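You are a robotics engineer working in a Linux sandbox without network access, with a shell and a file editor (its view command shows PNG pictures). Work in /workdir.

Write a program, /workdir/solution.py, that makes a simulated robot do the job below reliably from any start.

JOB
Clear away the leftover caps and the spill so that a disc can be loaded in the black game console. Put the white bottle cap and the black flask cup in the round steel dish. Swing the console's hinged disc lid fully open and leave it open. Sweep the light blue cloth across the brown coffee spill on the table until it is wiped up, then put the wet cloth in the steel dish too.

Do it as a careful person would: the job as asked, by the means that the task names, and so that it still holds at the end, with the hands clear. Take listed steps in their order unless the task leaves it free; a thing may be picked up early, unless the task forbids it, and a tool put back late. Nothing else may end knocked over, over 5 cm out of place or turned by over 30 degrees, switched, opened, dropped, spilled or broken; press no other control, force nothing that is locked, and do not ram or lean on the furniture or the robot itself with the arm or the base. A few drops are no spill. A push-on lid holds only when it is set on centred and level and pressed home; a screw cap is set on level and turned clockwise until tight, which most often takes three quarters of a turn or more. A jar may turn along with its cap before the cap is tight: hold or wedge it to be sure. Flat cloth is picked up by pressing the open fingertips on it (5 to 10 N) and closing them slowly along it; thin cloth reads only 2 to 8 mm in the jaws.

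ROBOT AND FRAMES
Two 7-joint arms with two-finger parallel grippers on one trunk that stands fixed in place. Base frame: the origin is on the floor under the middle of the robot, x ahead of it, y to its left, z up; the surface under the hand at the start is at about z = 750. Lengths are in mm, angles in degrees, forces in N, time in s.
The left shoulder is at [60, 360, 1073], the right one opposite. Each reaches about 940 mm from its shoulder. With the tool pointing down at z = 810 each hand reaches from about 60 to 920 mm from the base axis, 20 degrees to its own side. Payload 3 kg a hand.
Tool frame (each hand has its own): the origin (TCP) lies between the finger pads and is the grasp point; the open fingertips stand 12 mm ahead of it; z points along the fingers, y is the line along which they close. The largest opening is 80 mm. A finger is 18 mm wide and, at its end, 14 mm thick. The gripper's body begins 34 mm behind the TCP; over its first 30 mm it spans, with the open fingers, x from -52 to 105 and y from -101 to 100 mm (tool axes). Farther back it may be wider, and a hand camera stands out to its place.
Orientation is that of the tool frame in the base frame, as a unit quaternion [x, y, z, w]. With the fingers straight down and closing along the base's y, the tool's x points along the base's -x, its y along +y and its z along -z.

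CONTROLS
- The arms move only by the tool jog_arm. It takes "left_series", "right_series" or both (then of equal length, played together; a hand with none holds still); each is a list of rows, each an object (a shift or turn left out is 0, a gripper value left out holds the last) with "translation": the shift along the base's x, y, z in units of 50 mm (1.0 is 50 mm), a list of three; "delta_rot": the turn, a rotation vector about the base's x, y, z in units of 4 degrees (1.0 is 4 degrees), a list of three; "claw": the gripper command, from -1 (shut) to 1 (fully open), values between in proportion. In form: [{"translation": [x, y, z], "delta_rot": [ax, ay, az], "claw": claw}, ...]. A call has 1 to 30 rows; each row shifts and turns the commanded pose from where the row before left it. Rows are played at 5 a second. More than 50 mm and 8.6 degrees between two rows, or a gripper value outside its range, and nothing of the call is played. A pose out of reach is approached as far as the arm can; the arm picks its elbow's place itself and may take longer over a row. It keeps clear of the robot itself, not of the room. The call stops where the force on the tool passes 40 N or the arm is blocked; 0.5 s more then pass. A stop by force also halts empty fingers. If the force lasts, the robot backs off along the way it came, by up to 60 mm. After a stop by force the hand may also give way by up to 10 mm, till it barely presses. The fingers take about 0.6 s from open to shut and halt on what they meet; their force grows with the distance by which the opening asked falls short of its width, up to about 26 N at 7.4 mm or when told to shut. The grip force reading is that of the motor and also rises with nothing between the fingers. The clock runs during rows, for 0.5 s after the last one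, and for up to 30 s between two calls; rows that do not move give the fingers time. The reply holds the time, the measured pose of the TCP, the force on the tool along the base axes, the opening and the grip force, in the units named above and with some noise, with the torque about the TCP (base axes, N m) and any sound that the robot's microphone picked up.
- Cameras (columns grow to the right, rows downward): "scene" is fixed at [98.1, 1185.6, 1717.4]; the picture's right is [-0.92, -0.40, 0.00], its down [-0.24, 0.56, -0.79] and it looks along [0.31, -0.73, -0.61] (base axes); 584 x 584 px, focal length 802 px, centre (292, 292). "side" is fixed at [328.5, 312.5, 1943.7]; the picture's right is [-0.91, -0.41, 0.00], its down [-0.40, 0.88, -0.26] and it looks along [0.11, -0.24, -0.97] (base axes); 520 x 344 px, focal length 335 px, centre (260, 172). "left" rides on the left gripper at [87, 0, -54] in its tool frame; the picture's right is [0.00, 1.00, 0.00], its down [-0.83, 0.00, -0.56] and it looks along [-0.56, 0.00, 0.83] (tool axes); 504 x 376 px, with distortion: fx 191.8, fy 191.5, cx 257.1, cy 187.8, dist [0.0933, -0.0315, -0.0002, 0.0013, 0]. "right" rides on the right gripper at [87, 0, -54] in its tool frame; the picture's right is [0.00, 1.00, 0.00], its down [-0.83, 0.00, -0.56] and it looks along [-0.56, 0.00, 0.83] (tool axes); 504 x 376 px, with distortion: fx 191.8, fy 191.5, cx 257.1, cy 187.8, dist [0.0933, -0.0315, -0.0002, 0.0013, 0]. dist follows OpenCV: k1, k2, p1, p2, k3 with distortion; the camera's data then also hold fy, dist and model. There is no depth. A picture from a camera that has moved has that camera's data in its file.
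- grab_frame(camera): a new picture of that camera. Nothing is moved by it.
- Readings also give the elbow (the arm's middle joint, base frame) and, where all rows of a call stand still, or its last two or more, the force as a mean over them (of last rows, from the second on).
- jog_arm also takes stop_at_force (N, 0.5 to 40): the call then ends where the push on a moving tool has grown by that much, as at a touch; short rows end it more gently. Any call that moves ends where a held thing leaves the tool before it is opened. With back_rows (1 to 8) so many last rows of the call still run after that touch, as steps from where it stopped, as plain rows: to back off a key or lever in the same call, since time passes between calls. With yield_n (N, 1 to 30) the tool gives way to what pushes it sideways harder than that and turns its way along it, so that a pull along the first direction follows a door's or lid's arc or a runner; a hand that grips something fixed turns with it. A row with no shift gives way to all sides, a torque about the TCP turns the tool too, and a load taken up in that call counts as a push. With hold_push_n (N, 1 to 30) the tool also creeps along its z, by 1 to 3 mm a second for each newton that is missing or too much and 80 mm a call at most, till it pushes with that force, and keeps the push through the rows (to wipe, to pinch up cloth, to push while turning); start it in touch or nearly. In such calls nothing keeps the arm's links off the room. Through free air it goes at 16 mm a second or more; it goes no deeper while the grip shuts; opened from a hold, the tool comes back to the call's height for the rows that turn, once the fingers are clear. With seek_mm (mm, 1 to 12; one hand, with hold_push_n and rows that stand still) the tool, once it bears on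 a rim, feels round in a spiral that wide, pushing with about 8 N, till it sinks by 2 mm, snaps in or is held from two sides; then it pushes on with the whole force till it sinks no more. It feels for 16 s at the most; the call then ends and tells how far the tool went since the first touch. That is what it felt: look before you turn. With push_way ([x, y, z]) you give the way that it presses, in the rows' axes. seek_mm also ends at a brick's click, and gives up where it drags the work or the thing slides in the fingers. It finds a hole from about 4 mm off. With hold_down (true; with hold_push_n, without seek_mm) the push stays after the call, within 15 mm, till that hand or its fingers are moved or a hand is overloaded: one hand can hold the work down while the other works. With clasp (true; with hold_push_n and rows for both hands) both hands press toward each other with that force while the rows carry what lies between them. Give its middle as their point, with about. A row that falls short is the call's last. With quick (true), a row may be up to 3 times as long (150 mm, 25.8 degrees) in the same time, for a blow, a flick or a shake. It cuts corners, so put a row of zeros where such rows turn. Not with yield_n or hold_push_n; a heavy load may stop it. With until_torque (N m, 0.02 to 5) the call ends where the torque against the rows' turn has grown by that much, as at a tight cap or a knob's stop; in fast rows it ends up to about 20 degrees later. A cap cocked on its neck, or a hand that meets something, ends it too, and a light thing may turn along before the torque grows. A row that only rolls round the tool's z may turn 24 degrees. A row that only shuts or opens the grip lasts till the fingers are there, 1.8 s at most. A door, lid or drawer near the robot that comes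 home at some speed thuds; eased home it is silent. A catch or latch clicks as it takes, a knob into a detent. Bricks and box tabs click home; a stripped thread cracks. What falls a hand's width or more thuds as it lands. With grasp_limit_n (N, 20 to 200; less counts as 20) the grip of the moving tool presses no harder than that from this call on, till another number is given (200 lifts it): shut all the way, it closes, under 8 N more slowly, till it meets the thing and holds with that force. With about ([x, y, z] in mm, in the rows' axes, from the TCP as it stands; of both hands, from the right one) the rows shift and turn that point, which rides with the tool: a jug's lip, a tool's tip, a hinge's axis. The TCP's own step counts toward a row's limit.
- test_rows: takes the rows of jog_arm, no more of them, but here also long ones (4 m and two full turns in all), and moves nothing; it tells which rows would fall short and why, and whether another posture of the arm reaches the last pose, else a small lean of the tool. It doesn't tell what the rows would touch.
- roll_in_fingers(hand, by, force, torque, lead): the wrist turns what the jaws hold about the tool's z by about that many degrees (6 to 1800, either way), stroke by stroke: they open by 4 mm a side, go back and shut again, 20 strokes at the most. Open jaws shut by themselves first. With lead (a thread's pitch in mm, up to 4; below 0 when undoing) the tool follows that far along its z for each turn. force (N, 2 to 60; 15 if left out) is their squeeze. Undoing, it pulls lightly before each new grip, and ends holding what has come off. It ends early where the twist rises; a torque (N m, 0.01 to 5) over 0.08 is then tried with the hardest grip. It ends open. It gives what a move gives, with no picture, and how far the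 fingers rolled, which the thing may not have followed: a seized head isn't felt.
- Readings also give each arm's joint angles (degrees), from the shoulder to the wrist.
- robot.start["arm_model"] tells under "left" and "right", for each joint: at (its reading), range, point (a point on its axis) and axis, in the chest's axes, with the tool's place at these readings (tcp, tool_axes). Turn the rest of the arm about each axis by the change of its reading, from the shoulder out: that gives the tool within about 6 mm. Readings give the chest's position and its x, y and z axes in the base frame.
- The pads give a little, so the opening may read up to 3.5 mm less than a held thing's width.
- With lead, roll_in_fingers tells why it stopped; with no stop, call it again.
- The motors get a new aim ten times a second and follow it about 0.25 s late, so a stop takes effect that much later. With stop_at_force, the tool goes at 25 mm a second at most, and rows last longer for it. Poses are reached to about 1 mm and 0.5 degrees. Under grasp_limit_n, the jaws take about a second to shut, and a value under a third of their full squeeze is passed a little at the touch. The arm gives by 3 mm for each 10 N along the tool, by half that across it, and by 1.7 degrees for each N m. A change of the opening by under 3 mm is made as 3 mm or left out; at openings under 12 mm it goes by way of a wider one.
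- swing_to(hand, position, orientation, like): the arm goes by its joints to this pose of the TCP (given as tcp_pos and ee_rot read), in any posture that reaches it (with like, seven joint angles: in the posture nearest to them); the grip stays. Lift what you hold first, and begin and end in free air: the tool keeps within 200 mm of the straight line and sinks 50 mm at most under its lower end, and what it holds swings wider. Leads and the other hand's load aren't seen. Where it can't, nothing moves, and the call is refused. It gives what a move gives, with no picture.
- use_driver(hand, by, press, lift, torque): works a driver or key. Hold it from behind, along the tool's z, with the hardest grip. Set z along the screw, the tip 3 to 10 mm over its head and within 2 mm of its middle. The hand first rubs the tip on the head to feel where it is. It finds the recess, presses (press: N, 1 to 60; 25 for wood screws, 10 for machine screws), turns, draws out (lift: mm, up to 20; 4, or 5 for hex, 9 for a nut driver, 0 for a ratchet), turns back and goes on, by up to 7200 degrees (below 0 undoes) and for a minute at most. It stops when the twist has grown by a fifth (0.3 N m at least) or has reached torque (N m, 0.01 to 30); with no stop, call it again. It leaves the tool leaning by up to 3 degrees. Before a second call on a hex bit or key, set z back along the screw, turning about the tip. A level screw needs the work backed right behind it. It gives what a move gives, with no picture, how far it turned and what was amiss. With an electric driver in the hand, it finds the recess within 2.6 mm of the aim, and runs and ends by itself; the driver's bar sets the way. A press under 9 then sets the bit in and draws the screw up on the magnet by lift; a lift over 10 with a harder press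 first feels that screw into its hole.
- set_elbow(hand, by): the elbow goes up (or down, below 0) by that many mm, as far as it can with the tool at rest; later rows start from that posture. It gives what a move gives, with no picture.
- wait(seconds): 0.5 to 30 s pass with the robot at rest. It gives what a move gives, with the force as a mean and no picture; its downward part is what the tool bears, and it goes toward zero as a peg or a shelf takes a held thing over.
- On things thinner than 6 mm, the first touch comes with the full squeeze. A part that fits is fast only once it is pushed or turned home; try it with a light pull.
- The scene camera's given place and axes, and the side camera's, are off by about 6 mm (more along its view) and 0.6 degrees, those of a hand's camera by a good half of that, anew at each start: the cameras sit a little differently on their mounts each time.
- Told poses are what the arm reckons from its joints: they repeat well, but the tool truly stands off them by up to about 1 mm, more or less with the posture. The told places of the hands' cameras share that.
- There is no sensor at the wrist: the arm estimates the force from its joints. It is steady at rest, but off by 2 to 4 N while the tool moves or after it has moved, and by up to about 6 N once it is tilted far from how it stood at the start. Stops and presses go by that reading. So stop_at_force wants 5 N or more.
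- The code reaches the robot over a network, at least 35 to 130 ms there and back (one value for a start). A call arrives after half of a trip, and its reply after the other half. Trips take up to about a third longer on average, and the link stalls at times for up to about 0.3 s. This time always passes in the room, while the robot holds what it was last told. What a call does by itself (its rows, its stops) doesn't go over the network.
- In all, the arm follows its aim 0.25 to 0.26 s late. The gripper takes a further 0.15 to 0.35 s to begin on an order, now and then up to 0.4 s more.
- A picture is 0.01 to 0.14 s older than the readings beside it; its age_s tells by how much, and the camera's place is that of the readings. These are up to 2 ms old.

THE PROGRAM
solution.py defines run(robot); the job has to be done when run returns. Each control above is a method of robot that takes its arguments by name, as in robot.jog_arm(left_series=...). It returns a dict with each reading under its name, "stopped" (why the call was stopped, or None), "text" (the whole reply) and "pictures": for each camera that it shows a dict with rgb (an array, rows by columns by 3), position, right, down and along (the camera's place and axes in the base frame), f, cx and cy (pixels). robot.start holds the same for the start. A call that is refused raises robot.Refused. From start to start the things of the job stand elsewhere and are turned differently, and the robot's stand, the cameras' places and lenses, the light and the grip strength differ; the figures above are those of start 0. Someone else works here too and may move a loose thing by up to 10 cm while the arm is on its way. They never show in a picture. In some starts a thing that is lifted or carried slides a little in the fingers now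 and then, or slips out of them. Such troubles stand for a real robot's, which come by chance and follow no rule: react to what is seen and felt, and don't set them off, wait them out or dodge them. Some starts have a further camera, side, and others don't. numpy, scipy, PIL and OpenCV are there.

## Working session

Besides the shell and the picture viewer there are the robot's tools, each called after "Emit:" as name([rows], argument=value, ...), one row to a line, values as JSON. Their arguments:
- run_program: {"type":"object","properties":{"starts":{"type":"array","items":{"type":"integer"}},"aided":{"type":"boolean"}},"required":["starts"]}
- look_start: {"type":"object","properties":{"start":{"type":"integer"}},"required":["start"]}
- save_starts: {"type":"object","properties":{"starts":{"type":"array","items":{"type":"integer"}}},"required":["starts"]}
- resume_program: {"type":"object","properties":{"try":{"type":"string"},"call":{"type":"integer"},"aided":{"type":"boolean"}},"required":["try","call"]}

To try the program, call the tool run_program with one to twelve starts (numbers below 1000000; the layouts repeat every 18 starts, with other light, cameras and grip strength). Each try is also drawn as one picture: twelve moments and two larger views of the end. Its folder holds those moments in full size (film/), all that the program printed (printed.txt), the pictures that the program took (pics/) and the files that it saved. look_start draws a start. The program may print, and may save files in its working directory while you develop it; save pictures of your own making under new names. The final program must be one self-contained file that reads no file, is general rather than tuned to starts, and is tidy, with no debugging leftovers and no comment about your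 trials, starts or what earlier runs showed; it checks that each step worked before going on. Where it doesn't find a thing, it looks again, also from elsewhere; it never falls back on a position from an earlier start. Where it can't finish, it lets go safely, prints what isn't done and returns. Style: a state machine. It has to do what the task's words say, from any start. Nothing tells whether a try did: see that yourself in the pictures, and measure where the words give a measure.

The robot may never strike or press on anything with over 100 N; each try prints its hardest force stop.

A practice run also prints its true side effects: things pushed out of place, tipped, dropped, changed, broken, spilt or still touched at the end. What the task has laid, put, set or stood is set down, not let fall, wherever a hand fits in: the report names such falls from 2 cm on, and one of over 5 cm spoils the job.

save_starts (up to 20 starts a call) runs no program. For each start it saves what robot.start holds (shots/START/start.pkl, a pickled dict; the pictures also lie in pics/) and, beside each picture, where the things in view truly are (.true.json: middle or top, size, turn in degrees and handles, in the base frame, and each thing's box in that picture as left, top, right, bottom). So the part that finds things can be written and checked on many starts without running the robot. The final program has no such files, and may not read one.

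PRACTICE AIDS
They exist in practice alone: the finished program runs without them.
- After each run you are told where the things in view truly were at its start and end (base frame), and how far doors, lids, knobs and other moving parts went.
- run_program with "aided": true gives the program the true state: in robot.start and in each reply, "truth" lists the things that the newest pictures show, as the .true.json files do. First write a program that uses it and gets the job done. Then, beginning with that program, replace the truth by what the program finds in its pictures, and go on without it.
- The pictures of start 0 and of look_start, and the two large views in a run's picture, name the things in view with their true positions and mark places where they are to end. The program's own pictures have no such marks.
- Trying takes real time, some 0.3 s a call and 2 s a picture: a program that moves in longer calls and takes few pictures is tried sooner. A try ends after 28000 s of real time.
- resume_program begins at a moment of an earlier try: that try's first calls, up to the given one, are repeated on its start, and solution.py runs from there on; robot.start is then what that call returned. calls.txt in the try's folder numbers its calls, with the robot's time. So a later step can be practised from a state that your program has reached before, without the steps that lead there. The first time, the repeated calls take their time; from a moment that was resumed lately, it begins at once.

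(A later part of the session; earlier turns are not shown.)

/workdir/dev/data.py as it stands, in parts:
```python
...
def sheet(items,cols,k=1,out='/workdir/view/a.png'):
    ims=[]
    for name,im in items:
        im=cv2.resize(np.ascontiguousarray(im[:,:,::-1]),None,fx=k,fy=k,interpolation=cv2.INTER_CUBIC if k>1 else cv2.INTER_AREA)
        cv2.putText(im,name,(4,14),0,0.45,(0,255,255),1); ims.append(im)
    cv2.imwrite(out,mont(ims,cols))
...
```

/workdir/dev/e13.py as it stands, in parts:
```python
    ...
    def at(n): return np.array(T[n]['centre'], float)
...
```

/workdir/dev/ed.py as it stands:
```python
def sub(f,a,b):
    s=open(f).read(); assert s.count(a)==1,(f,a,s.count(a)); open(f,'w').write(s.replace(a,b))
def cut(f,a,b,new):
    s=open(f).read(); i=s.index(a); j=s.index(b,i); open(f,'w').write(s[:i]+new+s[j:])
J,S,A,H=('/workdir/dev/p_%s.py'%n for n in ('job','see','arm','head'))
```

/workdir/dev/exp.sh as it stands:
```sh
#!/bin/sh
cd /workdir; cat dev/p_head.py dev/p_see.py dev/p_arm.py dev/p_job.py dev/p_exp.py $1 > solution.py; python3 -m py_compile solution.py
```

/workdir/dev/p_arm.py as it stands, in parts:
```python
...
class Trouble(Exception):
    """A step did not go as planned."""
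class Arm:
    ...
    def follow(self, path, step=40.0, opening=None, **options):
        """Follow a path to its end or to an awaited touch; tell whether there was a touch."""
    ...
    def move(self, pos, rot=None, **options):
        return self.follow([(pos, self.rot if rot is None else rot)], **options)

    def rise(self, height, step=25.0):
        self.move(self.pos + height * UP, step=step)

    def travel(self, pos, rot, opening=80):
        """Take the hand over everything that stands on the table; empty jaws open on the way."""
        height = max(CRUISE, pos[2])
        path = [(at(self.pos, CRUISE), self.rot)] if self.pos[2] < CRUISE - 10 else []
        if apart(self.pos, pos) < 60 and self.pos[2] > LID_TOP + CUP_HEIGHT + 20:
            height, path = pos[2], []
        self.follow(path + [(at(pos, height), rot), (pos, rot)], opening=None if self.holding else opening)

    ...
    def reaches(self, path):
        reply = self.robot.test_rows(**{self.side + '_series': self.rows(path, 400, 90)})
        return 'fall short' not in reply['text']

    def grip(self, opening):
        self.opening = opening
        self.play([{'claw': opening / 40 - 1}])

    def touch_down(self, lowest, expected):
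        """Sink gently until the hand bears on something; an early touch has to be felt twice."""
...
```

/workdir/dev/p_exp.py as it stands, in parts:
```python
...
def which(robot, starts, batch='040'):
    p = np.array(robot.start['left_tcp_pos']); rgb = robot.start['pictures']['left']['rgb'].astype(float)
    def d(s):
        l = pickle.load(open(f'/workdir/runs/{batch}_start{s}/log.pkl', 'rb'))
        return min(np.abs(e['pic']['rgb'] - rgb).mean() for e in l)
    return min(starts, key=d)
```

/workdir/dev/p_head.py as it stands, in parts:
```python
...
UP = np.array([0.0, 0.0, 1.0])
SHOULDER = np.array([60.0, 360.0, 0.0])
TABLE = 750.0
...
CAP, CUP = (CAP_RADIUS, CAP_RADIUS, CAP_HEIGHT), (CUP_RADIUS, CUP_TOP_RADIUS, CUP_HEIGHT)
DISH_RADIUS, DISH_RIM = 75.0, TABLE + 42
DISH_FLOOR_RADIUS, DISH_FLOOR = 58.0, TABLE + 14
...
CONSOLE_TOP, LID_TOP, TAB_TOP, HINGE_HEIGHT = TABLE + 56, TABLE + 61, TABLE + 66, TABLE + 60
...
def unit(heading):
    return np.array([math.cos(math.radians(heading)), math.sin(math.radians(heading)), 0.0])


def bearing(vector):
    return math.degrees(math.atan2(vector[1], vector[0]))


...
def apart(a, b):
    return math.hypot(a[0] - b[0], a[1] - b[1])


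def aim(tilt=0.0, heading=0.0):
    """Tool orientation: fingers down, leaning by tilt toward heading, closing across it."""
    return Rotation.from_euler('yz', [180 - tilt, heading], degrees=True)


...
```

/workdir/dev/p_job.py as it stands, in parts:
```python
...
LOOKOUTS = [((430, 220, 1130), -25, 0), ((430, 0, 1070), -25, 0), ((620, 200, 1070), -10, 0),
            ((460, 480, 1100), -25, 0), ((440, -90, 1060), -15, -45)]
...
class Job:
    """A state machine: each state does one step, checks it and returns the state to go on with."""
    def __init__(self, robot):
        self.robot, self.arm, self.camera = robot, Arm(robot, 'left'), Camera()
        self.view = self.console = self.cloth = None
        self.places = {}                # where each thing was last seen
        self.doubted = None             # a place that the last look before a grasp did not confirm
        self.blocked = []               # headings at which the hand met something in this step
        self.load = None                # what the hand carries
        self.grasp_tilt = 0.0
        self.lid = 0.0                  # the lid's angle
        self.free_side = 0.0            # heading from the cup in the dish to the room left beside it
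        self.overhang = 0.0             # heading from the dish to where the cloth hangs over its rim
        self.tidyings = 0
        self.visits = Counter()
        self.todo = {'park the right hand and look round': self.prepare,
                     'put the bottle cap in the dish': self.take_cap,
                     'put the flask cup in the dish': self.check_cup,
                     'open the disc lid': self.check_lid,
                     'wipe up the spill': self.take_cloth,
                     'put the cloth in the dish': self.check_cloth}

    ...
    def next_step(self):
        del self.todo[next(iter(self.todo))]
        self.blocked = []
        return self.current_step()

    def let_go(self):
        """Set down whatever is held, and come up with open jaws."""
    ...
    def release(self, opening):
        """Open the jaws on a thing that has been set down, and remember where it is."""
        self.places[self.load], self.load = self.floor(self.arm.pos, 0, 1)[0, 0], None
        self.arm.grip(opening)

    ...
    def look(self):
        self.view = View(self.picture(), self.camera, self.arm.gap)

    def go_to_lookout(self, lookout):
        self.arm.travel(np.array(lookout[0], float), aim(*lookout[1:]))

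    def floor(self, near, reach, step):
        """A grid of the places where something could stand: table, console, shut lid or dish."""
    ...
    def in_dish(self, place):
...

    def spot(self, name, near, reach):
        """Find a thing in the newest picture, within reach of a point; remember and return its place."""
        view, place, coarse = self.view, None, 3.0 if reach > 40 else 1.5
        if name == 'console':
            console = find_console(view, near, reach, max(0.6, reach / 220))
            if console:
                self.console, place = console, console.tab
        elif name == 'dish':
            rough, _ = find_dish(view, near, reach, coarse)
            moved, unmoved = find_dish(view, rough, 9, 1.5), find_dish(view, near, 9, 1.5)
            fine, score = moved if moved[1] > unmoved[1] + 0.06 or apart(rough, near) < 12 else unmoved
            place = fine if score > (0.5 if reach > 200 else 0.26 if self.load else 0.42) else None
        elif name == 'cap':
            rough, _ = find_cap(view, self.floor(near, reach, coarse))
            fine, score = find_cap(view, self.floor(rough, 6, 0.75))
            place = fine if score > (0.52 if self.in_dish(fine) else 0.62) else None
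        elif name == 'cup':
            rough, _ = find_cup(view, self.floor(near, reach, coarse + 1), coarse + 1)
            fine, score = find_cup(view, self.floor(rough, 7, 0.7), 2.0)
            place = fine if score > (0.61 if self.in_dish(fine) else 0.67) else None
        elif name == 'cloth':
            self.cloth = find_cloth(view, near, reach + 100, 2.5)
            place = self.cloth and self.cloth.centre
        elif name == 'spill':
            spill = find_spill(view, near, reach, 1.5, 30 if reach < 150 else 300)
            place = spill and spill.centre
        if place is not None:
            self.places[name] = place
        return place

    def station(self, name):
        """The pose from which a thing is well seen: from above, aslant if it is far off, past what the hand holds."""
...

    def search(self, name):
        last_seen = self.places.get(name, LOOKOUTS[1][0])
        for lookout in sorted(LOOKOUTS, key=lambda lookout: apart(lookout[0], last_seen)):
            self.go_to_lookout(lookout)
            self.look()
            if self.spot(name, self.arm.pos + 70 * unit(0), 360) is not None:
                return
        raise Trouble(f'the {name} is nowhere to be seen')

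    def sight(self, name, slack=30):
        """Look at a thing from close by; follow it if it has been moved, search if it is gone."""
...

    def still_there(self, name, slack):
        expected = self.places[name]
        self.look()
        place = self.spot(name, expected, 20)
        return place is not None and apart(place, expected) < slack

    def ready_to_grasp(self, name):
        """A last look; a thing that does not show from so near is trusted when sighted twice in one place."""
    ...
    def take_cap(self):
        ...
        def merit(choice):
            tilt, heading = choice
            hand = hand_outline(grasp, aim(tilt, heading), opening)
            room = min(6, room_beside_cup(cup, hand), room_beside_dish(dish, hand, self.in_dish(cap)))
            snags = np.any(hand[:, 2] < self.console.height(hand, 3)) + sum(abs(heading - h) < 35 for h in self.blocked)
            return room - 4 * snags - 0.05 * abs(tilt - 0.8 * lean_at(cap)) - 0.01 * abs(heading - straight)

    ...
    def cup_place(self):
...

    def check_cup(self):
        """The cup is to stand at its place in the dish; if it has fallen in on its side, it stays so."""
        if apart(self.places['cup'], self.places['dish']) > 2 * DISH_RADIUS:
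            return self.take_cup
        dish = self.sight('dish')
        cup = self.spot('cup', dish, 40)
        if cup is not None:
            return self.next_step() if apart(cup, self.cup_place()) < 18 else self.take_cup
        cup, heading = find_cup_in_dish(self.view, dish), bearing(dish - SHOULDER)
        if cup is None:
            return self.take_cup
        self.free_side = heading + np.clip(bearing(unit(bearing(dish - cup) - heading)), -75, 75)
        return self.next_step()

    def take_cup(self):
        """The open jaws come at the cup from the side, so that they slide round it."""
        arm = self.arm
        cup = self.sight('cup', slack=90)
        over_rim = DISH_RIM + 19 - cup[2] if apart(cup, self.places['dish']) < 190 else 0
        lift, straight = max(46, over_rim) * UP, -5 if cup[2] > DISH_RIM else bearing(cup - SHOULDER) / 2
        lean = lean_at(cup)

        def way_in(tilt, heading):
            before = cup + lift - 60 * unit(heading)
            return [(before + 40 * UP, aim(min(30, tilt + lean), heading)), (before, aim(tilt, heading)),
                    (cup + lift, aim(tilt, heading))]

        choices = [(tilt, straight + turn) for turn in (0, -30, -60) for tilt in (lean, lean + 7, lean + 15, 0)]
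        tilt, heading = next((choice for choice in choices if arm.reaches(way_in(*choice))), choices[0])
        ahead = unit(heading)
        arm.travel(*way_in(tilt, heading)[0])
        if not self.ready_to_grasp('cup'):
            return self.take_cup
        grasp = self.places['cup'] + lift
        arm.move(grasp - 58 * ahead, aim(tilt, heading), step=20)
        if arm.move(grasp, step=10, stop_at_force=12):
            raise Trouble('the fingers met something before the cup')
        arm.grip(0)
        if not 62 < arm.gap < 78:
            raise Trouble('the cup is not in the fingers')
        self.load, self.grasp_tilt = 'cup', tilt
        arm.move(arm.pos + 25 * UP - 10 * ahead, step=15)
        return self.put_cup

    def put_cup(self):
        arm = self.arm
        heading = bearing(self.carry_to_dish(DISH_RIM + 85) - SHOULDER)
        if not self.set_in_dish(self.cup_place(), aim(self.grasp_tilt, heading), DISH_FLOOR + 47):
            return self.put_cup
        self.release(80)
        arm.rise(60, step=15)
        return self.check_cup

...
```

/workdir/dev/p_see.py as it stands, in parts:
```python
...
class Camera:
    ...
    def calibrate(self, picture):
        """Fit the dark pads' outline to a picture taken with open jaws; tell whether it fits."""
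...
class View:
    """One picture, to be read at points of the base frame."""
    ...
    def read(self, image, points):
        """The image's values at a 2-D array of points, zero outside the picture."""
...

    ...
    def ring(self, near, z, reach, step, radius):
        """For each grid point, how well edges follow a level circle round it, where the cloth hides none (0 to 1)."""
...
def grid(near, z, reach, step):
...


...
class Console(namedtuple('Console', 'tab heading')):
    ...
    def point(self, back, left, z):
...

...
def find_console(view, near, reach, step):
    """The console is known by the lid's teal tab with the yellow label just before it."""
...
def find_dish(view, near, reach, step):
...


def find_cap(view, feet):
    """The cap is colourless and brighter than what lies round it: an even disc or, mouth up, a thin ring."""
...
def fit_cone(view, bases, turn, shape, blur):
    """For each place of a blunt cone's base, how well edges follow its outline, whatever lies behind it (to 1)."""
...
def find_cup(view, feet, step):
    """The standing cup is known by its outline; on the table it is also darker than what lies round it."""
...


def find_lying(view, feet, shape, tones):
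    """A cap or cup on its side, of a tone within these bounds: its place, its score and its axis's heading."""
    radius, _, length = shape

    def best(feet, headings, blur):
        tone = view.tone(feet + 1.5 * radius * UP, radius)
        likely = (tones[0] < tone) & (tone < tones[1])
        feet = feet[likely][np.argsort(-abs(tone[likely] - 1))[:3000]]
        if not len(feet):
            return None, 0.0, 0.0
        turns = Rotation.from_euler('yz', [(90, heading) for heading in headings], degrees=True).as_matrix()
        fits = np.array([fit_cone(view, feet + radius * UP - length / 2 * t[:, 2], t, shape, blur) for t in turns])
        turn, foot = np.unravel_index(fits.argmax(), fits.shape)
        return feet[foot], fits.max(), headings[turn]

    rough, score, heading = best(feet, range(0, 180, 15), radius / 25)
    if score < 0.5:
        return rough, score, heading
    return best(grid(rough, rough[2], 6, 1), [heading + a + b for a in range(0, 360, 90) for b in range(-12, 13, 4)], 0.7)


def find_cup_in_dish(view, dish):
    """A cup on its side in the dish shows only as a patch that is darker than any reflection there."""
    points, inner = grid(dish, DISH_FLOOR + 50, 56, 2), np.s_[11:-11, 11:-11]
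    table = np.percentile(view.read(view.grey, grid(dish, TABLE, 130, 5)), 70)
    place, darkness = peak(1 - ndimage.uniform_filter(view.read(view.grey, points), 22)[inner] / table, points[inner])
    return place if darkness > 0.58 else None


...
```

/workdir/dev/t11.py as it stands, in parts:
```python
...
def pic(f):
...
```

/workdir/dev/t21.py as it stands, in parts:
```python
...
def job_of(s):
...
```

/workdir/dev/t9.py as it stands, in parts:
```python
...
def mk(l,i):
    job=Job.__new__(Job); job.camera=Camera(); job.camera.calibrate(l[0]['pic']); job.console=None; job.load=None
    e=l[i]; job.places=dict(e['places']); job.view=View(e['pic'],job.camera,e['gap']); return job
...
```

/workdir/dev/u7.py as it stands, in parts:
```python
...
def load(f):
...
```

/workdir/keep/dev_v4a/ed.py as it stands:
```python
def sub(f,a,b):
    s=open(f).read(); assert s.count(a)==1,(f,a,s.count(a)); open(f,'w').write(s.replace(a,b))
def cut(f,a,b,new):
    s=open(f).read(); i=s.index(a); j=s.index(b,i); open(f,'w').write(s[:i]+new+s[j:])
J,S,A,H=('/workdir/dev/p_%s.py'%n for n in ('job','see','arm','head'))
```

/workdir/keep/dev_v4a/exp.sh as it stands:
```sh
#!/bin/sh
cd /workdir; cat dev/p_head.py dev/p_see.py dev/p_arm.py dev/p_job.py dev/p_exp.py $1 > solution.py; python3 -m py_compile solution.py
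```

View /workdir/view/a.png

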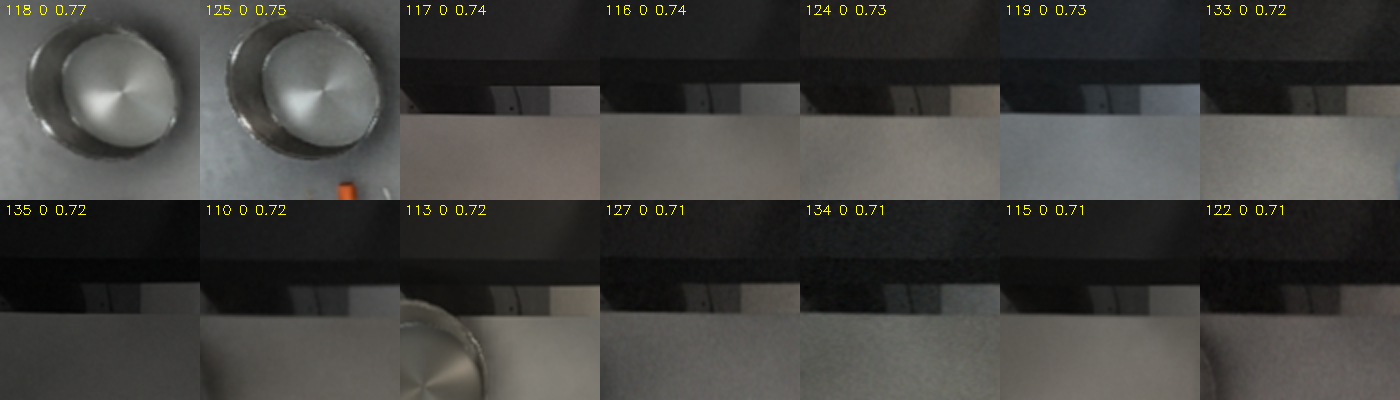

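```bash
cd /workdir; cat > /tmp/ed6.py <<'EOF'
exec(open('/workdir/dev/ed.py').read())
cut(J, "        elif name == 'cap':\n", "        elif name == 'cloth':", '''        elif name == 'cap':
            feet = self.floor(near, reach, coarse)
            fine, score = find_cap(view, self.floor(find_cap(view, feet)[0], 6, 0.75))
            place, axis = fine, None
            if score < (0.52 if self.in_dish(fine) else 0.62):
                place, axis = find_lying(view, feet, CAP, (0.95, np.inf), 0.74)
        elif name == 'cup':
            feet = self.floor(near, reach, coarse + 1)
            fine, score = find_cup(view, self.floor(find_cup(view, feet, coarse + 1)[0], 7, 0.7), 2.0)
            place, axis = find_lying(view, feet, CUP, (0, 0.75), max(0.8, score + 0.08))
            if place is None and score > (0.61 if self.in_dish(fine) else 0.67):
                place = fine
''')
sub(J, "view, place, coarse = self.view, None, 3.0 if reach > 40 else 1.5", "view, place, axis, coarse = self.view, None, None, 3.0 if reach > 40 else 1.5")
sub(J, "            self.places[name] = place\n        return place", "            self.places[name], self.axes[name] = place, axis\n        return place")
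sub(J, "        self.doubted = None             #", "        self.axes = {}                  # the heading of its axis, if it lay on its side\n        self.doubted = None             #")
cut(S, "def find_lying(", "def find_cup_in_dish", '''def find_lying(view, feet, shape, tones, least_score):
    """A cap or cup on its side, of a tone within these bounds: its place and the heading of its axis."""
    radius, _, length = shape
    headings, blur = np.arange(0, 180, 15), radius / 25
    for _ in ('rough', 'fine'):
        tone = view.tone(feet + 1.5 * radius * UP, radius)
        likely = (tones[0] < tone) & (tone < tones[1])
        if not likely.any():
            return None, None
        feet = feet[likely][np.argsort(-abs(tone[likely] - 1))[:3000]]
        turns = Rotation.from_euler('yz', [(90, heading) for heading in headings], degrees=True).as_matrix()
        fits = np.array([fit_cone(view, feet + radius * UP - length / 2 * t[:, 2], t, shape, blur) for t in turns])
        turn, foot = np.unravel_index(fits.argmax(), fits.shape)
        place, axis = feet[foot], headings[turn]
        feet, blur = grid(place, place[2], 6, 1), 0.7
        headings = axis + np.add.outer(np.arange(0, 360, 90), np.arange(-12, 13, 4)).ravel()
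    return (place, axis) if fits.max() > least_score else (None, None)


''')
sub(J, '''            return room - 4 * snags''', '''            askew = 0 if self.axes['cap'] is None else abs((heading - self.axes['cap'] + 45) % 90 - 45)
            return room - 4 * snags - 0.1 * askew''')
cut(J, "        dish = self.sight('dish')\n        cup = self.spot('cup', dish, 40)", "    def put_cup", '''        dish = self.sight('dish')
        cup, heading = self.spot('cup', dish, 40), bearing(dish - SHOULDER)
        if cup is not None and self.axes['cup'] is None:
            return self.next_step() if apart(cup, self.cup_place()) < 18 else self.take_cup
        cup = find_cup_in_dish(self.view, dish) if cup is None else cup
        if cup is None:
            return self.take_cup
        self.free_side = heading + np.clip(bearing(unit(bearing(dish - cup) - heading)), -75, 75)
        return self.next_step()

    def take_cup(self):
        """The open jaws slide round the cup: from the side where it stands, from above where it lies."""
        arm = self.arm
        cup, axis = self.sight('cup', slack=90), self.axes['cup']
        lean, straight = lean_at(cup), -5 if cup[2] > DISH_RIM else bearing(cup - SHOULDER) / 2
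        over_rim = DISH_RIM + 19 - cup[2] if apart(cup, self.places['dish']) < 190 else 0
        if axis is None:
            height, headings, tilts = max(46, over_rim), (straight, straight - 30, straight - 60), (0, 7, 15, -lean)
        else:
            height, headings, tilts = 43, [straight + (axis - straight + 90) % 180 - 90], (-lean, 0, 15)

        def way_in(cup, tilt, heading):
            grasp = cup + height * UP
            before = grasp - 58 * unit(heading) if axis is None else grasp + 45 * UP
            return [(before + 40 * UP, aim(min(30, tilt + lean), heading)), (before, aim(tilt, heading)),
                    (grasp, aim(tilt, heading))]

        choices = [(lean + tilt, heading) for heading in headings for tilt in tilts]
        tilt, heading = next((choice for choice in choices if arm.reaches(way_in(cup, *choice))), choices[0])
        arm.travel(*way_in(cup, tilt, heading)[0])
        if not self.ready_to_grasp('cup'):
            return self.take_cup
        _, before, grasp = way_in(self.places['cup'], tilt, heading)
        arm.follow([before], step=20)
        arm.follow([grasp], step=10, stop_at_force=12)
        if np.linalg.norm(arm.pos - grasp[0]) > 6:
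            raise Trouble('the fingers met something before the cup')
        arm.grip(0)
        if not 62 < arm.gap < 78:
            raise Trouble('the cup is not in the fingers')
        self.load, self.grasp_tilt = 'cup', tilt
        arm.move(arm.pos + 25 * UP - 10 * unit(heading), step=15)
        return self.put_cup

''')
EOF
python3 /tmp/ed6.py; sed -i 's/job.load=None/job.load=None; job.axes={}/' dev/t9.py; cat > dev/e12.py <<'EOF'
# closed loop: lay things on their sides, then let the job recover
TRIES = 6
def verbose(job):
    global find_lying
    fl0, spot0, log = find_lying, job.spot, []
    def find_lying(view, feet, shape, tones, least):
        lo, hi = 0.3, 1.0
        r = fl0(view, feet, shape, tones, least)
        if shape is CAP or r[0] is not None:
            for _ in range(5):
                m = (lo + hi) / 2
                if fl0(view, feet, shape, tones, m)[0] is None: hi = m
                else: lo = m
            p = fl0(view, feet, shape, tones, 0)
            print('      lying %.2f' % lo, None if p[0] is None else p[0].round().tolist(), p[1])
        return r
    def spot(name, near, reach):
        p = spot0(name, near, reach)
        if name != 'dish': print('   ', name, reach, None if p is None else p.round().tolist(), job.axes.get(name))
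        return p
    job.spot = spot
def setup(robot, s):
    l = pickle.load(open(f'/workdir/runs/040_start{s}/log.pkl', 'rb'))
    job = Job(robot); job.camera.calibrate(l[0]['pic']); job.places = dict(l[3]['places'])
    job.console = find_console(View(l[2]['pic'], job.camera, l[2]['gap']), l[2]['found']['console'], 140, 0.6)
    job.places['cup'] = job.console.point(80, 0, LID_TOP); job.arm.first_joints = [-11.7, -17.8, -1.8, 121.2, -0.6, 76.6, -13.3]
    del job.todo[next(iter(job.todo))]
    for k in list(job.todo)[2:]: del job.todo[k]
    job.prepare = job.take_cap
    return job
def lay(job, name, place, h):
    global lean_at
    arm, l0 = job.arm, lean_at
    if name == 'cap': lean_at = lambda p: 35
    state = getattr(job, 'take_' + name)
    while not job.load: state()
    lean_at = l0; g = job.grasp_tilt; pos = at(place, 0); t = max(g - 80, -52) if name == 'cap' else g - 58
    try:
        arm.travel(at(pos, 920), aim(t / 2, h)); arm.move(at(pos, 860), aim(t, h), step=20)
        arm.move(at(pos, TABLE + 22), step=6, stop_at_force=6)
    except Trouble as t: print(t)
    print(name, 'laid from z', arm.pos[2], g)
    job.release(80); arm.move(arm.pos + 40 * arm.rot.apply(-UP) + 20 * UP, step=15); arm.move(arm.pos + 70 * UP, aim(-15, h))
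EOF
cat dev/e12.py > dev/e13.py; cat >> dev/e13.py <<'EOF'
def run(robot):
    job = setup(robot, '116'); job.places['cap'] = np.array([620., 80, 750]); job.places['cup'] = np.array([420., 100, 750])
    verbose(job); job.run()
EOF
dev/exp.sh dev/e13.py; tail -1 runs/065_start116/calls.txt
```

```text
43 64.9 s jog_arm
```

Emit:
resume_program(try="065_start116", call=42)

```text
start 116: the program ran to its end; ended at 145 s after 44 calls; force stops 0; side effects: none; picture: runs/067_start116/film.png
truly, at the start (base frame, mm): bottle cap middle [750.0, 170.0, 819.0], turned -90.0 degrees; steel parts dish middle [357.0, -162.0, 771.0], turned -171.0 degrees; flask cup middle [820.0, 220.0, 844.0], turned -90.0 degrees; disc lid middle [796.0, 203.0, 809.0], turned to -0.0 degrees (shut 0.0, open 100.0); microfibre cloth middle [350.0, 428.0, 753.0], its own corners [[254.0, 511.0, 754.0], [266.0, 333.0, 753.0], [445.0, 345.0, 755.0], [434.0, 524.0, 753.0]], 100% lying open; alcohol bottle middle [527.0, -238.0, 846.0], turned -38.0 degrees; hook pick middle [545.0, -55.0, 758.0], turned 1.0 degrees; wooden toothpick middle [515.0, -102.0, 751.0], turned 13.0 degrees; cotton bud middle [520.0, -8.0, 752.0], turned 17.0 degrees; small glass dish middle [575.0, -145.0, 767.0], turned -90.0 degrees; torch button middle [495.0, 120.0, 770.0], slid to -0.0 (shut 0.0, open 2.0); pocket torch middle [495.0, 135.0, 760.0], turned -90.0 degrees; monitor screen middle [890.0, 570.0, 988.0], turned to -0.0 degrees (shut -3.0, open 12.0); video lead middle [662.0, 402.0, 754.0]; right thumb stick middle [557.0, 641.0, 791.0], turned to 0.0 degrees (shut 0.0, open 20.0); right stick dome middle [557.0, 641.0, 778.0], turned to -0.0 degrees (shut 0.0, open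 20.0)
truly, at the end (base frame, mm): bottle cap middle [400.0, -162.0, 779.0], turned -179.0 degrees; steel parts dish middle [357.0, -160.0, 771.0], turned -173.0 degrees; flask cup middle [346.0, -138.0, 801.0], turned -151.0 degrees; disc lid middle [796.0, 203.0, 809.0], turned to -0.0 degrees (shut 0.0, open 100.0); microfibre cloth middle [350.0, 428.0, 753.0], its own corners [[254.0, 511.0, 754.0], [266.0, 333.0, 753.0], [445.0, 345.0, 755.0], [434.0, 524.0, 753.0]], 100% lying open; flowered mug middle [559.0, -620.0, 802.0], turned -131.0 degrees; torch button middle [495.0, 120.0, 770.0], slid to -0.0 (shut 0.0, open 2.0); pocket torch middle [495.0, 135.0, 760.0], turned -90.0 degrees; console video plug middle [565.0, 247.0, 755.0], turned -140.0 degrees; alcohol bottle middle [527.0, -238.0, 846.0], turned -38.0 degrees; cotton bud middle [520.0, -8.0, 752.0], turned 17.0 degrees
truly, parts that move: disc lid turns from 0 (shut) to 100 (open) degrees: -0 at the start, -0 to -0 on the way, -0 at the end; torch button slides from 0 (shut) to 2 (open) mm: -0 at the start, -0 to -0 on the way, -0 at the end; monitor screen turns from -3 (shut) to 12 (open) degrees: -0 at the start, -0 to -0 on the way, -0 at the end; right thumb stick turns from 0 (shut) to 20 (open) degrees: 0 at the start, 0 to 0 on the way, 0 at the end; right stick dome turns from 0 (shut) to 20 (open) degrees: -0 at the start, -0 to -0 on the way, -0 at the end; console power button slides from 0 (shut) to 2 (open) mm: -0 at the start, -0 to -0 on the way, -0 at the end; power strip switch turns from -12 (shut) to 12 (open) degrees: 12 at the start, 12 to 12 on the way, 12 at the end; monitor power button slides from 0 (shut) to 2 (open) mm: -0 at the start, -0 to -0 on the way, -0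 at the end
      lying 0.65 [656.0, 198.0, 750.0] 277
    cap 140 None None
      lying 0.78 [657.0, 196.0, 750.0] 98
    cap 360 [657.0, 196.0, 750.0] 98
      lying 0.76 [654.0, 196.0, 750.0] 278
    cap 140 [654.0, 196.0, 750.0] 278
    cup 160 None None
      lying 0.80 [659.0, 197.0, 750.0] 278
    cap 20 [659.0, 197.0, 750.0] 278
      lying 0.91 [405.0, -163.0, 764.0] 270
    cap 70 [405.0, -163.0, 764.0] 270
      lying 0.93 [410.0, 107.0, 750.0] 322
    cup 140 [410.0, 107.0, 750.0] 322
      lying 0.93 [408.0, 106.0, 750.0] 322
    cup 20 [408.0, 106.0, 750.0] 322
      lying 0.82 [346.0, -137.0, 764.0] 300
    cup 40 [346.0, -137.0, 764.0] 300
All done.
```

```bash
cd /workdir; cat > /tmp/ed7.py <<'EOF'
exec(open('/workdir/dev/ed.py').read())
cut(J, "    def search(self, name):", "    def still_there", '''    def search(self, name, lookouts):
        """Use up lookouts until a thing shows from one of them."""
        while lookouts:
            self.go_to_lookout(lookouts.pop(0))
            self.look()
            if self.spot(name, self.arm.pos + 70 * unit(0), 360) is not None:
                return
        raise Trouble(f'the {name} is nowhere to be seen')

    def sight(self, name, slack=30):
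        """Look at a thing from close by; follow it if it has been moved, search if it is gone."""
        place, last_seen = self.places.get(name), self.places.get(name, LOOKOUTS[1][0])
        lookouts = sorted(LOOKOUTS, key=lambda lookout: apart(lookout[0], last_seen))
        for _ in range(8):
            if place is None:
                self.search(name, lookouts)
            expected = self.places[name]
            self.arm.travel(*self.station(name))
            self.look()
            if name in ('cap', 'cup') and apart(expected, self.places['dish']) < 2 * DISH_RADIUS:
                self.spot('dish', self.places['dish'], 100)
            place = self.spot(name, expected, 140)
            if place is not None and apart(place, expected) < slack:
                return place
        raise Trouble(f'the {name} is not where it seemed to be')

''')
EOF
python3 /tmp/ed7.py; cat dev/e12.py > dev/e13.py; cat >> dev/e13.py <<'EOF'
def run(robot):
    s = str(which(robot, [116, 118, 120, 130])); job = setup(robot, s); k = ['116', '118', '120', '130'].index(s)
    job.todo.update({'lid': job.check_lid, 'wipe': job.take_cloth, 'cloth': job.check_cloth})
    lay(job, 'cap', [(430, 250), (440, 170), (450, 30), (440, 200)][k], (0, -30, -30, 20)[k])
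    lay(job, 'cup', [(420, 100), (440, 60), (420, 210), (440, 30)][k], (-30, 10, 25, -70)[k])
    verbose(job); job.run()
EOF
dev/exp.sh dev/e13.py
```

```text
(no output)
```

Emit:
resume_program(try="040_start120", call=9)

```text
start 120: the program ran to its end; ended at 335 s after 159 calls; force stops 0; side effects: none; picture: runs/068_start120/film.png
truly, at the start (base frame, mm): bottle cap middle [750.0, 170.0, 819.0], turned -90.0 degrees; steel parts dish middle [305.0, -27.0, 771.0], turned -156.0 degrees; flask cup middle [820.0, 220.0, 844.0], turned -90.0 degrees; disc lid middle [796.0, 203.0, 809.0], turned to -0.0 degrees (shut 0.0, open 100.0); microfibre cloth middle [350.0, 428.0, 753.0], its own corners [[254.0, 511.0, 754.0], [266.0, 333.0, 753.0], [445.0, 345.0, 755.0], [434.0, 524.0, 753.0]], 100% lying open; right thumb stick middle [557.0, 641.0, 791.0], turned to 0.0 degrees (shut 0.0, open 20.0); console video plug middle [565.0, 247.0, 755.0], turned -140.0 degrees; right stick dome middle [557.0, 641.0, 778.0], turned to -0.0 degrees (shut 0.0, open 20.0); hook pick middle [545.0, -55.0, 758.0], turned 1.0 degrees; video lead middle [662.0, 402.0, 754.0]; number four button middle [532.0, 656.0, 779.0], slid to -0.0 (shut 0.0, open 2.0); cotton bud middle [520.0, -8.0, 752.0], turned 17.0 degrees
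truly, at the end (base frame, mm): bottle cap middle [349.0, -17.0, 773.0], turned -101.0 degrees; steel parts dish middle [307.0, -21.0, 771.0], turned -150.0 degrees; flask cup middle [291.0, 0.0, 800.0], turned -142.0 degrees; disc lid middle [890.0, 203.0, 890.0], turned to 100.0 degrees (shut 0.0, open 100.0); microfibre cloth middle [325.0, -33.0, 811.0], its own corners [[365.0, -32.0, 766.0], [356.0, 12.0, 766.0], [306.0, -80.0, 769.0], [382.0, -68.0, 787.0]], 30% lying open; flowered mug middle [559.0, -620.0, 802.0], turned -131.0 degrees; torch button middle [495.0, 120.0, 770.0], slid to -0.0 (shut 0.0, open 2.0); pocket torch middle [495.0, 135.0, 760.0], turned -90.0 degrees; console video plug middle [565.0, 247.0, 755.0], turned -140.0 degrees; alcohol bottle middle [589.0, -279.0, 846.0], turned 42.0 degrees
truly, parts that move: disc lid turns from 0 (shut) to 100 (open) degrees: -0 at the start, -0 to 100 on the way, 100 at the end; right thumb stick turns from 0 (shut) to 20 (open) degrees: 0 at the start, 0 to 0 on the way, 0 at the end; right stick dome turns from 0 (shut) to 20 (open) degrees: -0 at the start, -0 to -0 on the way, -0 at the end; number four button slides from 0 (shut) to 2 (open) mm: -0 at the start, -0 to -0 on the way, -0 at the end; console power button slides from 0 (shut) to 2 (open) mm: -0 at the start, -0 to -0 on the way, -0 at the end; power strip switch turns from -12 (shut) to 12 (open) degrees: 12 at the start, 12 to 12 on the way, 12 at the end; torch button slides from 0 (shut) to 2 (open) mm: -0 at the start, -0 to -0 on the way, -0 at the end; monitor power button slides from 0 (shut) to 2 (open) mm: -0 at the start, -0 to -0 on the way, -0 at the end
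cap laid from z 771.6 28
cup laid from z 804.5 15.0
    cap 140 [468.0, 19.0, 750.0] None
    cup 160 None None
    cap 20 [469.0, 17.0, 750.0] None
    cap 70 [350.0, -25.0, 764.0] None
      lying 0.91 [416.0, 207.0, 750.0] 22
    cup 140 [416.0, 207.0, 750.0] 22
      lying 0.91 [416.0, 210.0, 750.0] 26
    cup 20 [416.0, 210.0, 750.0] 26
    cup 40 None 26
    console 140 [716.0, 203.0, 817.0] None
    spill 140 [407.0, 227.0, 750.0] None
    cloth 140 [350.0, 428.0, 754.0] None
    spill 100 None None
    cloth 140 [342.0, 436.0, 754.0] None
    cloth 140 [345.0, 431.0, 754.0] None
check_cloth: the dish is nowhere to be seen
check_cloth: the dish is nowhere to be seen
cloth in/out 9884 460 92.0
All done.
```

Emit:
resume_program(try="040_start130", call=9)

```text
start 130: the program crashed; ended at 16 s after 0 calls; force stops 0; side effects: none; picture: runs/069_start130/film.png
truly, at the start (base frame, mm): bottle cap middle [750.0, 120.0, 819.0], turned -90.0 degrees; steel parts dish middle [290.0, -217.0, 771.0], turned 156.0 degrees; flask cup middle [820.0, 170.0, 844.0], turned -90.0 degrees; disc lid middle [796.0, 153.0, 809.0], turned to -0.0 degrees (shut 0.0, open 100.0); microfibre cloth middle [350.0, 378.0, 753.0], its own corners [[254.0, 461.0, 754.0], [266.0, 283.0, 753.0], [445.0, 295.0, 755.0], [434.0, 474.0, 753.0]], 100% lying open
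truly, at the end (base frame, mm): bottle cap middle [750.0, 120.0, 819.0], turned -90.0 degrees; steel parts dish middle [290.0, -217.0, 771.0], turned 156.0 degrees; flask cup middle [820.0, 170.0, 844.0], turned -90.0 degrees; disc lid middle [796.0, 153.0, 809.0], turned to -0.0 degrees (shut 0.0, open 100.0); microfibre cloth middle [350.0, 378.0, 753.0], its own corners [[254.0, 461.0, 754.0], [266.0, 283.0, 753.0], [445.0, 295.0, 755.0], [434.0, 474.0, 753.0]], 100% lying open; game console middle [780.0, 100.0, 778.0], turned -90.0 degrees; console power button middle [722.0, 16.0, 807.0], slid to -0.0 (shut 0.0, open 2.0); console power plug middle [657.0, 2.0, 779.0], turned -90.0 degrees; console video plug middle [565.0, 197.0, 755.0], turned -140.0 degrees; console power cord middle [692.0, -54.0, 763.0]; video lead middle [662.0, 351.0, 754.0]; monitor power cord middle [969.0, 165.0, 758.0]; pocket torch middle [495.0, 85.0, 760.0], turned -90.0 degrees; monitor video plug middle [870.0, 384.0, 767.0], turned 0.0 degrees; power strip switch middle [772.0, -125.0, 783.0], turned to 12.0 degrees (shut -12.0, open 12.0); console mains plug middle [825.0, -118.0, 785.0], turned -90.0 degrees
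truly, parts that move: disc lid turns from 0 (shut) to 100 (open) degrees: -0 at the start, -0 to -0 on the way, -0 at the end; console power button slides from 0 (shut) to 2 (open) mm: -0 at the start, -0 to -0 on the way, -0 at the end; power strip switch turns from -12 (shut) to 12 (open) degrees: 12 at the start, 12 to 12 on the way, 12 at the end
Traceback (most recent call last):
  File "solution.py", line 1133, in run
    s = str(which(robot, [116, 118, 120, 130])); job = setup(robot, s); k = ['116', '118', '120', '130'].index(s)
                                                       ~~~~~^^^^^^^^^^
  File "solution.py", line 1113, in setup
    job.console = find_console(View(l[2]['pic'], job.camera, l[2]['gap']), l[2]['found']['console'], 140, 0.6)
                                                                           ~~~~~~~~~~~~~^^^^^^^^^^^
KeyError: 'console'
```

```bash
cd /workdir; cat > dev/t26.py <<'EOF'
exec(open('/workdir/dev/t21.py').read().split("if __name__")[0])
job=job_of('120'); fs=sorted(glob.glob('runs/068_start120/pics/*left.png')); items=[]
for f in fs[-17:]:
    p=pic(f); v=View(p,job.camera,80); T=np.array([307.,-21,0])
    g=grid(T,0,140,1.5); a,b=v.ring(T,DISH_RIM,140,1.5,74),v.ring(T,DISH_FLOOR,140,1.5,58); s=.65*a+.35*b; r=np.linalg.norm(g-T,axis=2)
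    q,sc=find_dish(v,T,9,1.5)
    print(f[-12:-9],(v.eye-T).round(),'%.2f'%sc,(q-T)[:2],'rim %.2f floor %.2f false %.2f'%(a[r<8].max(),b[r<8].max(),s[r>20].max())); items.append((f[-12:-9],p['rgb']))
sheet([items[i] for i in (1,2,3,5,-2,-1)],3,1)
EOF
python3 dev/t26.py
```

```text
142 [  21.  470. 1040.] 0.00 [-7.5 -7.5] rim 0.00 floor 0.00 false 0.06
152 [  99.  122. 1104.] 0.49 [-0.5  3.1] rim 0.64 floor 0.32 false 0.31
159 [  97.  128. 1106.] 0.54 [-4.1 -4.5] rim 0.66 floor 0.38 false 0.35
166 [  94.  119. 1105.] 0.53 [-3.4 -4.7] rim 0.65 floor 0.35 false 0.33
174 [ -10.    7. 1041.] 0.40 [2.7 1. ] rim 0.62 floor 0.20 false 0.34
176 [  67.   20. 1156.] 0.34 [-2.8 -1.4] rim 0.55 floor 0.05 false 0.28
178 [  83.  -18. 1136.] 0.32 [-3.4  1.1] rim 0.49 floor 0.08 false 0.21
181 [  66.  241. 1216.] 0.53 [-0.6  5.2] rim 0.59 floor 0.48 false 0.43
183 [ 235.  221. 1138.] 0.00 [-7.5 -7.5] rim 0.00 floor 0.00 false 0.10
185 [  96.  501. 1188.] 0.20 [1.7 7.1] rim 0.25 floor 0.33 false 0.32
188 [ -11.    7. 1041.] 0.41 [-2.1  0.1] rim 0.60 floor 0.20 false 0.33
190 [  67.   21. 1156.] 0.34 [3.7 2.7] rim 0.54 floor 0.06 false 0.28
192 [  83.  -20. 1135.] 0.28 [-3.3  1.4] rim 0.44 floor 0.04 false 0.21
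195 [  65.  241. 1217.] 0.51 [-0.6  2.9] rim 0.59 floor 0.46 false 0.44
197 [ 236.  220. 1138.] 0.00 [-7.5 -7.5] rim 0.00 floor 0.00 false 0.10
199 [  96.  501. 1187.] 0.22 [1.8 7. ] rim 0.26 floor 0.34 false 0.32
202 [ -10.    8. 1041.] 0.43 [-2.6 -0.4] rim 0.61 floor 0.21 false 0.34
```

View /workdir/view/a.png

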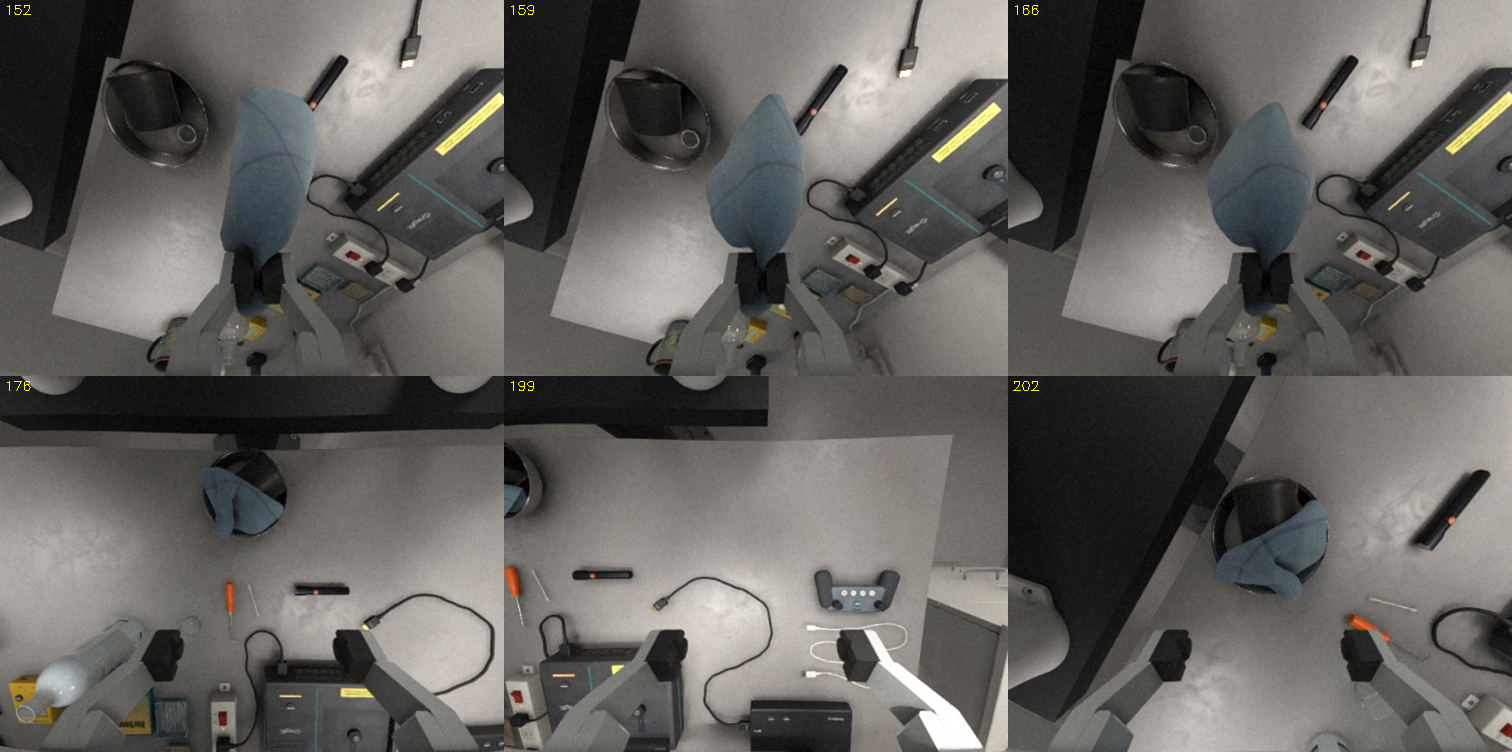

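```bash
cd /workdir; python3 - <<'EOF'
exec(open('/workdir/dev/ed.py').read())
sub(J,"0.26 if self.load else 0.42","0.26 if self.load else 0.34")
s=open('dev/e12.py').read().replace("job.console = find_console(View(l[2]['pic'], job.camera, l[2]['gap']), l[2]['found']['console'], 140, 0.6)","e = [e for e in l if e['found'].get('console') is not None][1]; job.console = find_console(View(e['pic'], job.camera, e['gap']), e['found']['console'], 140, 0.6)")
open('dev/e12.py','w').write(s)
EOF
cat dev/e12.py > dev/e13.py; cat >> dev/e13.py <<'EOF'
def run(robot):
    job = setup(robot, '116'); arm = job.arm; job.places['cap'] = np.array([400., -160, 764]); job.places['cup'] = np.array([408., 106, 750])
    verbose(job); job.cap_stowed = lambda: False
    for place, h in (((600, 330), 0), ((440, 300), 40), ((570, 50), -50), ((340, 230), -20)):
        for _ in range(3):
            if job.load: break
            try: job.take_cap()
            except Trouble as t: print(t); job.let_go()
        if not job.load: return
        print('gap', arm.gap, 'tilt', job.grasp_tilt, '->', place)
        arm.travel(at(place, TABLE + 50), aim(job.grasp_tilt, h)); arm.touch_down(TABLE + 10, TABLE + 17)
        job.release(arm.gap + 11); arm.rise(60)
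        job.go_to_lookout(LOOKOUTS[0]); job.look(); keep = job.places['cap']; job.spot('cap', arm.pos + 70 * unit(0), 360); job.places['cap'] = keep
    job.sight('cap')
EOF
dev/exp.sh dev/e13.py; sed -n 43,72p runs/067_start116/calls.txt | tr '\n' ';'
```

```text
43 65.8 s jog_arm;44 65.9 s grab_frame;45 72.0 s jog_arm;46 72.0 s grab_frame;47 77.7 s jog_arm;48 77.8 s grab_frame;49 81.4 s test_rows;50 83.8 s jog_arm;51 83.8 s grab_frame;52 87.3 s jog_arm;53 89.3 s jog_arm;54 91.2 s jog_arm;55 92.7 s jog_arm;56 95.7 s jog_arm;57 97.6 s jog_arm;58 97.7 s grab_frame;59 100.0 s jog_arm;60 102.1 s jog_arm;61 104.4 s jog_arm;62 105.5 s jog_arm;63 106.6 s jog_arm;64 109.8 s jog_arm;65 109.8 s grab_frame;66 114.0 s jog_arm;67 114.0 s grab_frame;68 115.5 s test_rows;69 117.4 s jog_arm;70 117.5 s grab_frame;71 119.7 s jog_arm;72 122.0 s jog_arm;
```

Emit:
resume_program(try="067_start116", call=65)

```text
start 116: the program ran to its end; ended at 278 s after 68 calls; force stops 0; side effects: none; picture: runs/070_start116/film.png
truly, at the start (base frame, mm): bottle cap middle [750.0, 170.0, 819.0], turned -90.0 degrees; steel parts dish middle [357.0, -162.0, 771.0], turned -171.0 degrees; flask cup middle [820.0, 220.0, 844.0], turned -90.0 degrees; disc lid middle [796.0, 203.0, 809.0], turned to -0.0 degrees (shut 0.0, open 100.0); microfibre cloth middle [350.0, 428.0, 753.0], its own corners [[254.0, 511.0, 754.0], [266.0, 333.0, 753.0], [445.0, 345.0, 755.0], [434.0, 524.0, 753.0]], 100% lying open; alcohol bottle middle [527.0, -238.0, 846.0], turned -38.0 degrees; hook pick middle [545.0, -55.0, 758.0], turned 1.0 degrees; wooden toothpick middle [515.0, -102.0, 751.0], turned 13.0 degrees; cotton bud middle [520.0, -8.0, 752.0], turned 17.0 degrees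; small glass dish middle [575.0, -145.0, 767.0], turned -90.0 degrees; torch button middle [495.0, 120.0, 770.0], slid to -0.0 (shut 0.0, open 2.0); pocket torch middle [495.0, 135.0, 760.0], turned -90.0 degrees; monitor screen middle [890.0, 570.0, 988.0], turned to -0.0 degrees (shut -3.0, open 12.0); video lead middle [662.0, 402.0, 754.0]; right thumb stick middle [557.0, 641.0, 791.0], turned to 0.0 degrees (shut 0.0, open 20.0); right stick dome middle [557.0, 641.0, 778.0], turned to -0.0 degrees (shut 0.0, open 20.0)
truly, at the end (base frame, mm): bottle cap middle [520.0, 120.0, 765.0], turned 123.0 degrees; steel parts dish middle [360.0, -162.0, 771.0], turned -172.0 degrees; flask cup middle [408.0, 106.0, 787.0], turned -128.0 degrees; disc lid middle [796.0, 203.0, 809.0], turned to -0.0 degrees (shut 0.0, open 100.0); microfibre cloth middle [350.0, 428.0, 753.0], its own corners [[254.0, 511.0, 754.0], [266.0, 333.0, 753.0], [445.0, 345.0, 755.0], [434.0, 524.0, 753.0]], 100% lying open; torch button middle [494.0, 119.0, 770.0], slid to -0.0 (shut 0.0, open 2.0); pocket torch middle [494.0, 133.0, 760.0], turned -92.0 degrees; console power plug middle [657.0, 52.0, 779.0], turned -90.0 degrees; console video plug middle [565.0, 247.0, 755.0], turned -140.0 degrees; cotton bud middle [520.0, -8.0, 752.0], turned 17.0 degrees; console power button middle [722.0, 66.0, 807.0], slid to -0.0 (shut 0.0, open 2.0); hook pick middle [545.0, -55.0, 758.0], turned 1.0 degrees; console power cord middle [692.0, -4.0, 763.0]; wooden toothpick middle [515.0, -102.0, 751.0], turned 13.0 degrees; game console middle [780.0, 150.0, 778.0], turned -90.0 degrees; small glass dish middle [575.0, -145.0, 767.0], turned -90.0 degrees
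truly, parts that move: disc lid turns from 0 (shut) to 100 (open) degrees: -0 at the start, -0 to -0 on the way, -0 at the end; torch button slides from 0 (shut) to 2 (open) mm: -0 at the start, -0 to -0 on the way, -0 at the end; monitor screen turns from -3 (shut) to 12 (open) degrees: -0 at the start, -0 to -0 on the way, -0 at the end; right thumb stick turns from 0 (shut) to 20 (open) degrees: 0 at the start, 0 to 0 on the way, 0 at the end; right stick dome turns from 0 (shut) to 20 (open) degrees: -0 at the start, -0 to -0 on the way, -0 at the end; console power button slides from 0 (shut) to 2 (open) mm: -0 at the start, -0 to -0 on the way, -0 at the end; power strip switch turns from -12 (shut) to 12 (open) degrees: 12 at the start, 12 to 12 on the way, 12 at the end; blue case lid turns from 0 (shut) to 178 (open) degrees: -0 at the start, -0 to -0 on the way, -0 at the end
      lying 0.89 [407.0, -162.0, 764.0] 90
    cap 140 [407.0, -162.0, 764.0] 90
    cup 160 None None
      lying 0.89 [407.0, -162.0, 764.0] 270
    cap 20 [407.0, -162.0, 764.0] 270
gap 17.5 tilt 0 -> (600, 330)
      lying 0.72 [212.0, 178.0, 750.0] 184
    cap 360 None 270
      lying 0.89 [598.0, 331.0, 750.0] 90
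    cap 140 [598.0, 331.0, 750.0] 90
    cup 160 None None
      lying 0.76 [600.0, 331.0, 750.0] 90
    cap 20 [600.0, 331.0, 750.0] 90
gap 17.5 tilt 0 -> (440, 300)
      lying 0.74 [212.0, 179.0, 750.0] 184
    cap 360 [212.0, 179.0, 750.0] 184
      lying 0.87 [439.0, 299.0, 750.0] 307
    cap 140 [439.0, 299.0, 750.0] 307
    cup 160 None None
      lying 0.82 [439.0, 300.0, 750.0] 308
    cap 20 [439.0, 300.0, 750.0] 308
gap 17.3 tilt 0 -> (570, 50)
      lying 0.85 [525.0, 119.0, 750.0] 210
    cap 360 [525.0, 119.0, 750.0] 210
      lying 0.91 [522.0, 123.0, 750.0] 34
    cap 140 [522.0, 123.0, 750.0] 34
    cup 160 None None
      lying 0.76 [522.0, 119.0, 750.0] 34
    cap 20 [522.0, 119.0, 750.0] 34
the fingers met something above the cap
      lying 0.87 [522.0, 122.0, 750.0] 34
    cap 140 [522.0, 122.0, 750.0] 34
      lying 0.89 [408.0, 108.0, 750.0] 326
    cup 160 [408.0, 108.0, 750.0] 326
      lying 0.69 [522.0, 125.0, 750.0] 214
    cap 20 None 34
      lying 0.85 [522.0, 122.0, 750.0] 34
    cap 140 [522.0, 122.0, 750.0] 34
      lying 0.89 [408.0, 108.0, 750.0] 322
    cup 160 [408.0, 108.0, 750.0] 322
      lying 0.65 [522.0, 125.0, 750.0] 214
    cap 20 None 34
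the fingers met something above the cap
```

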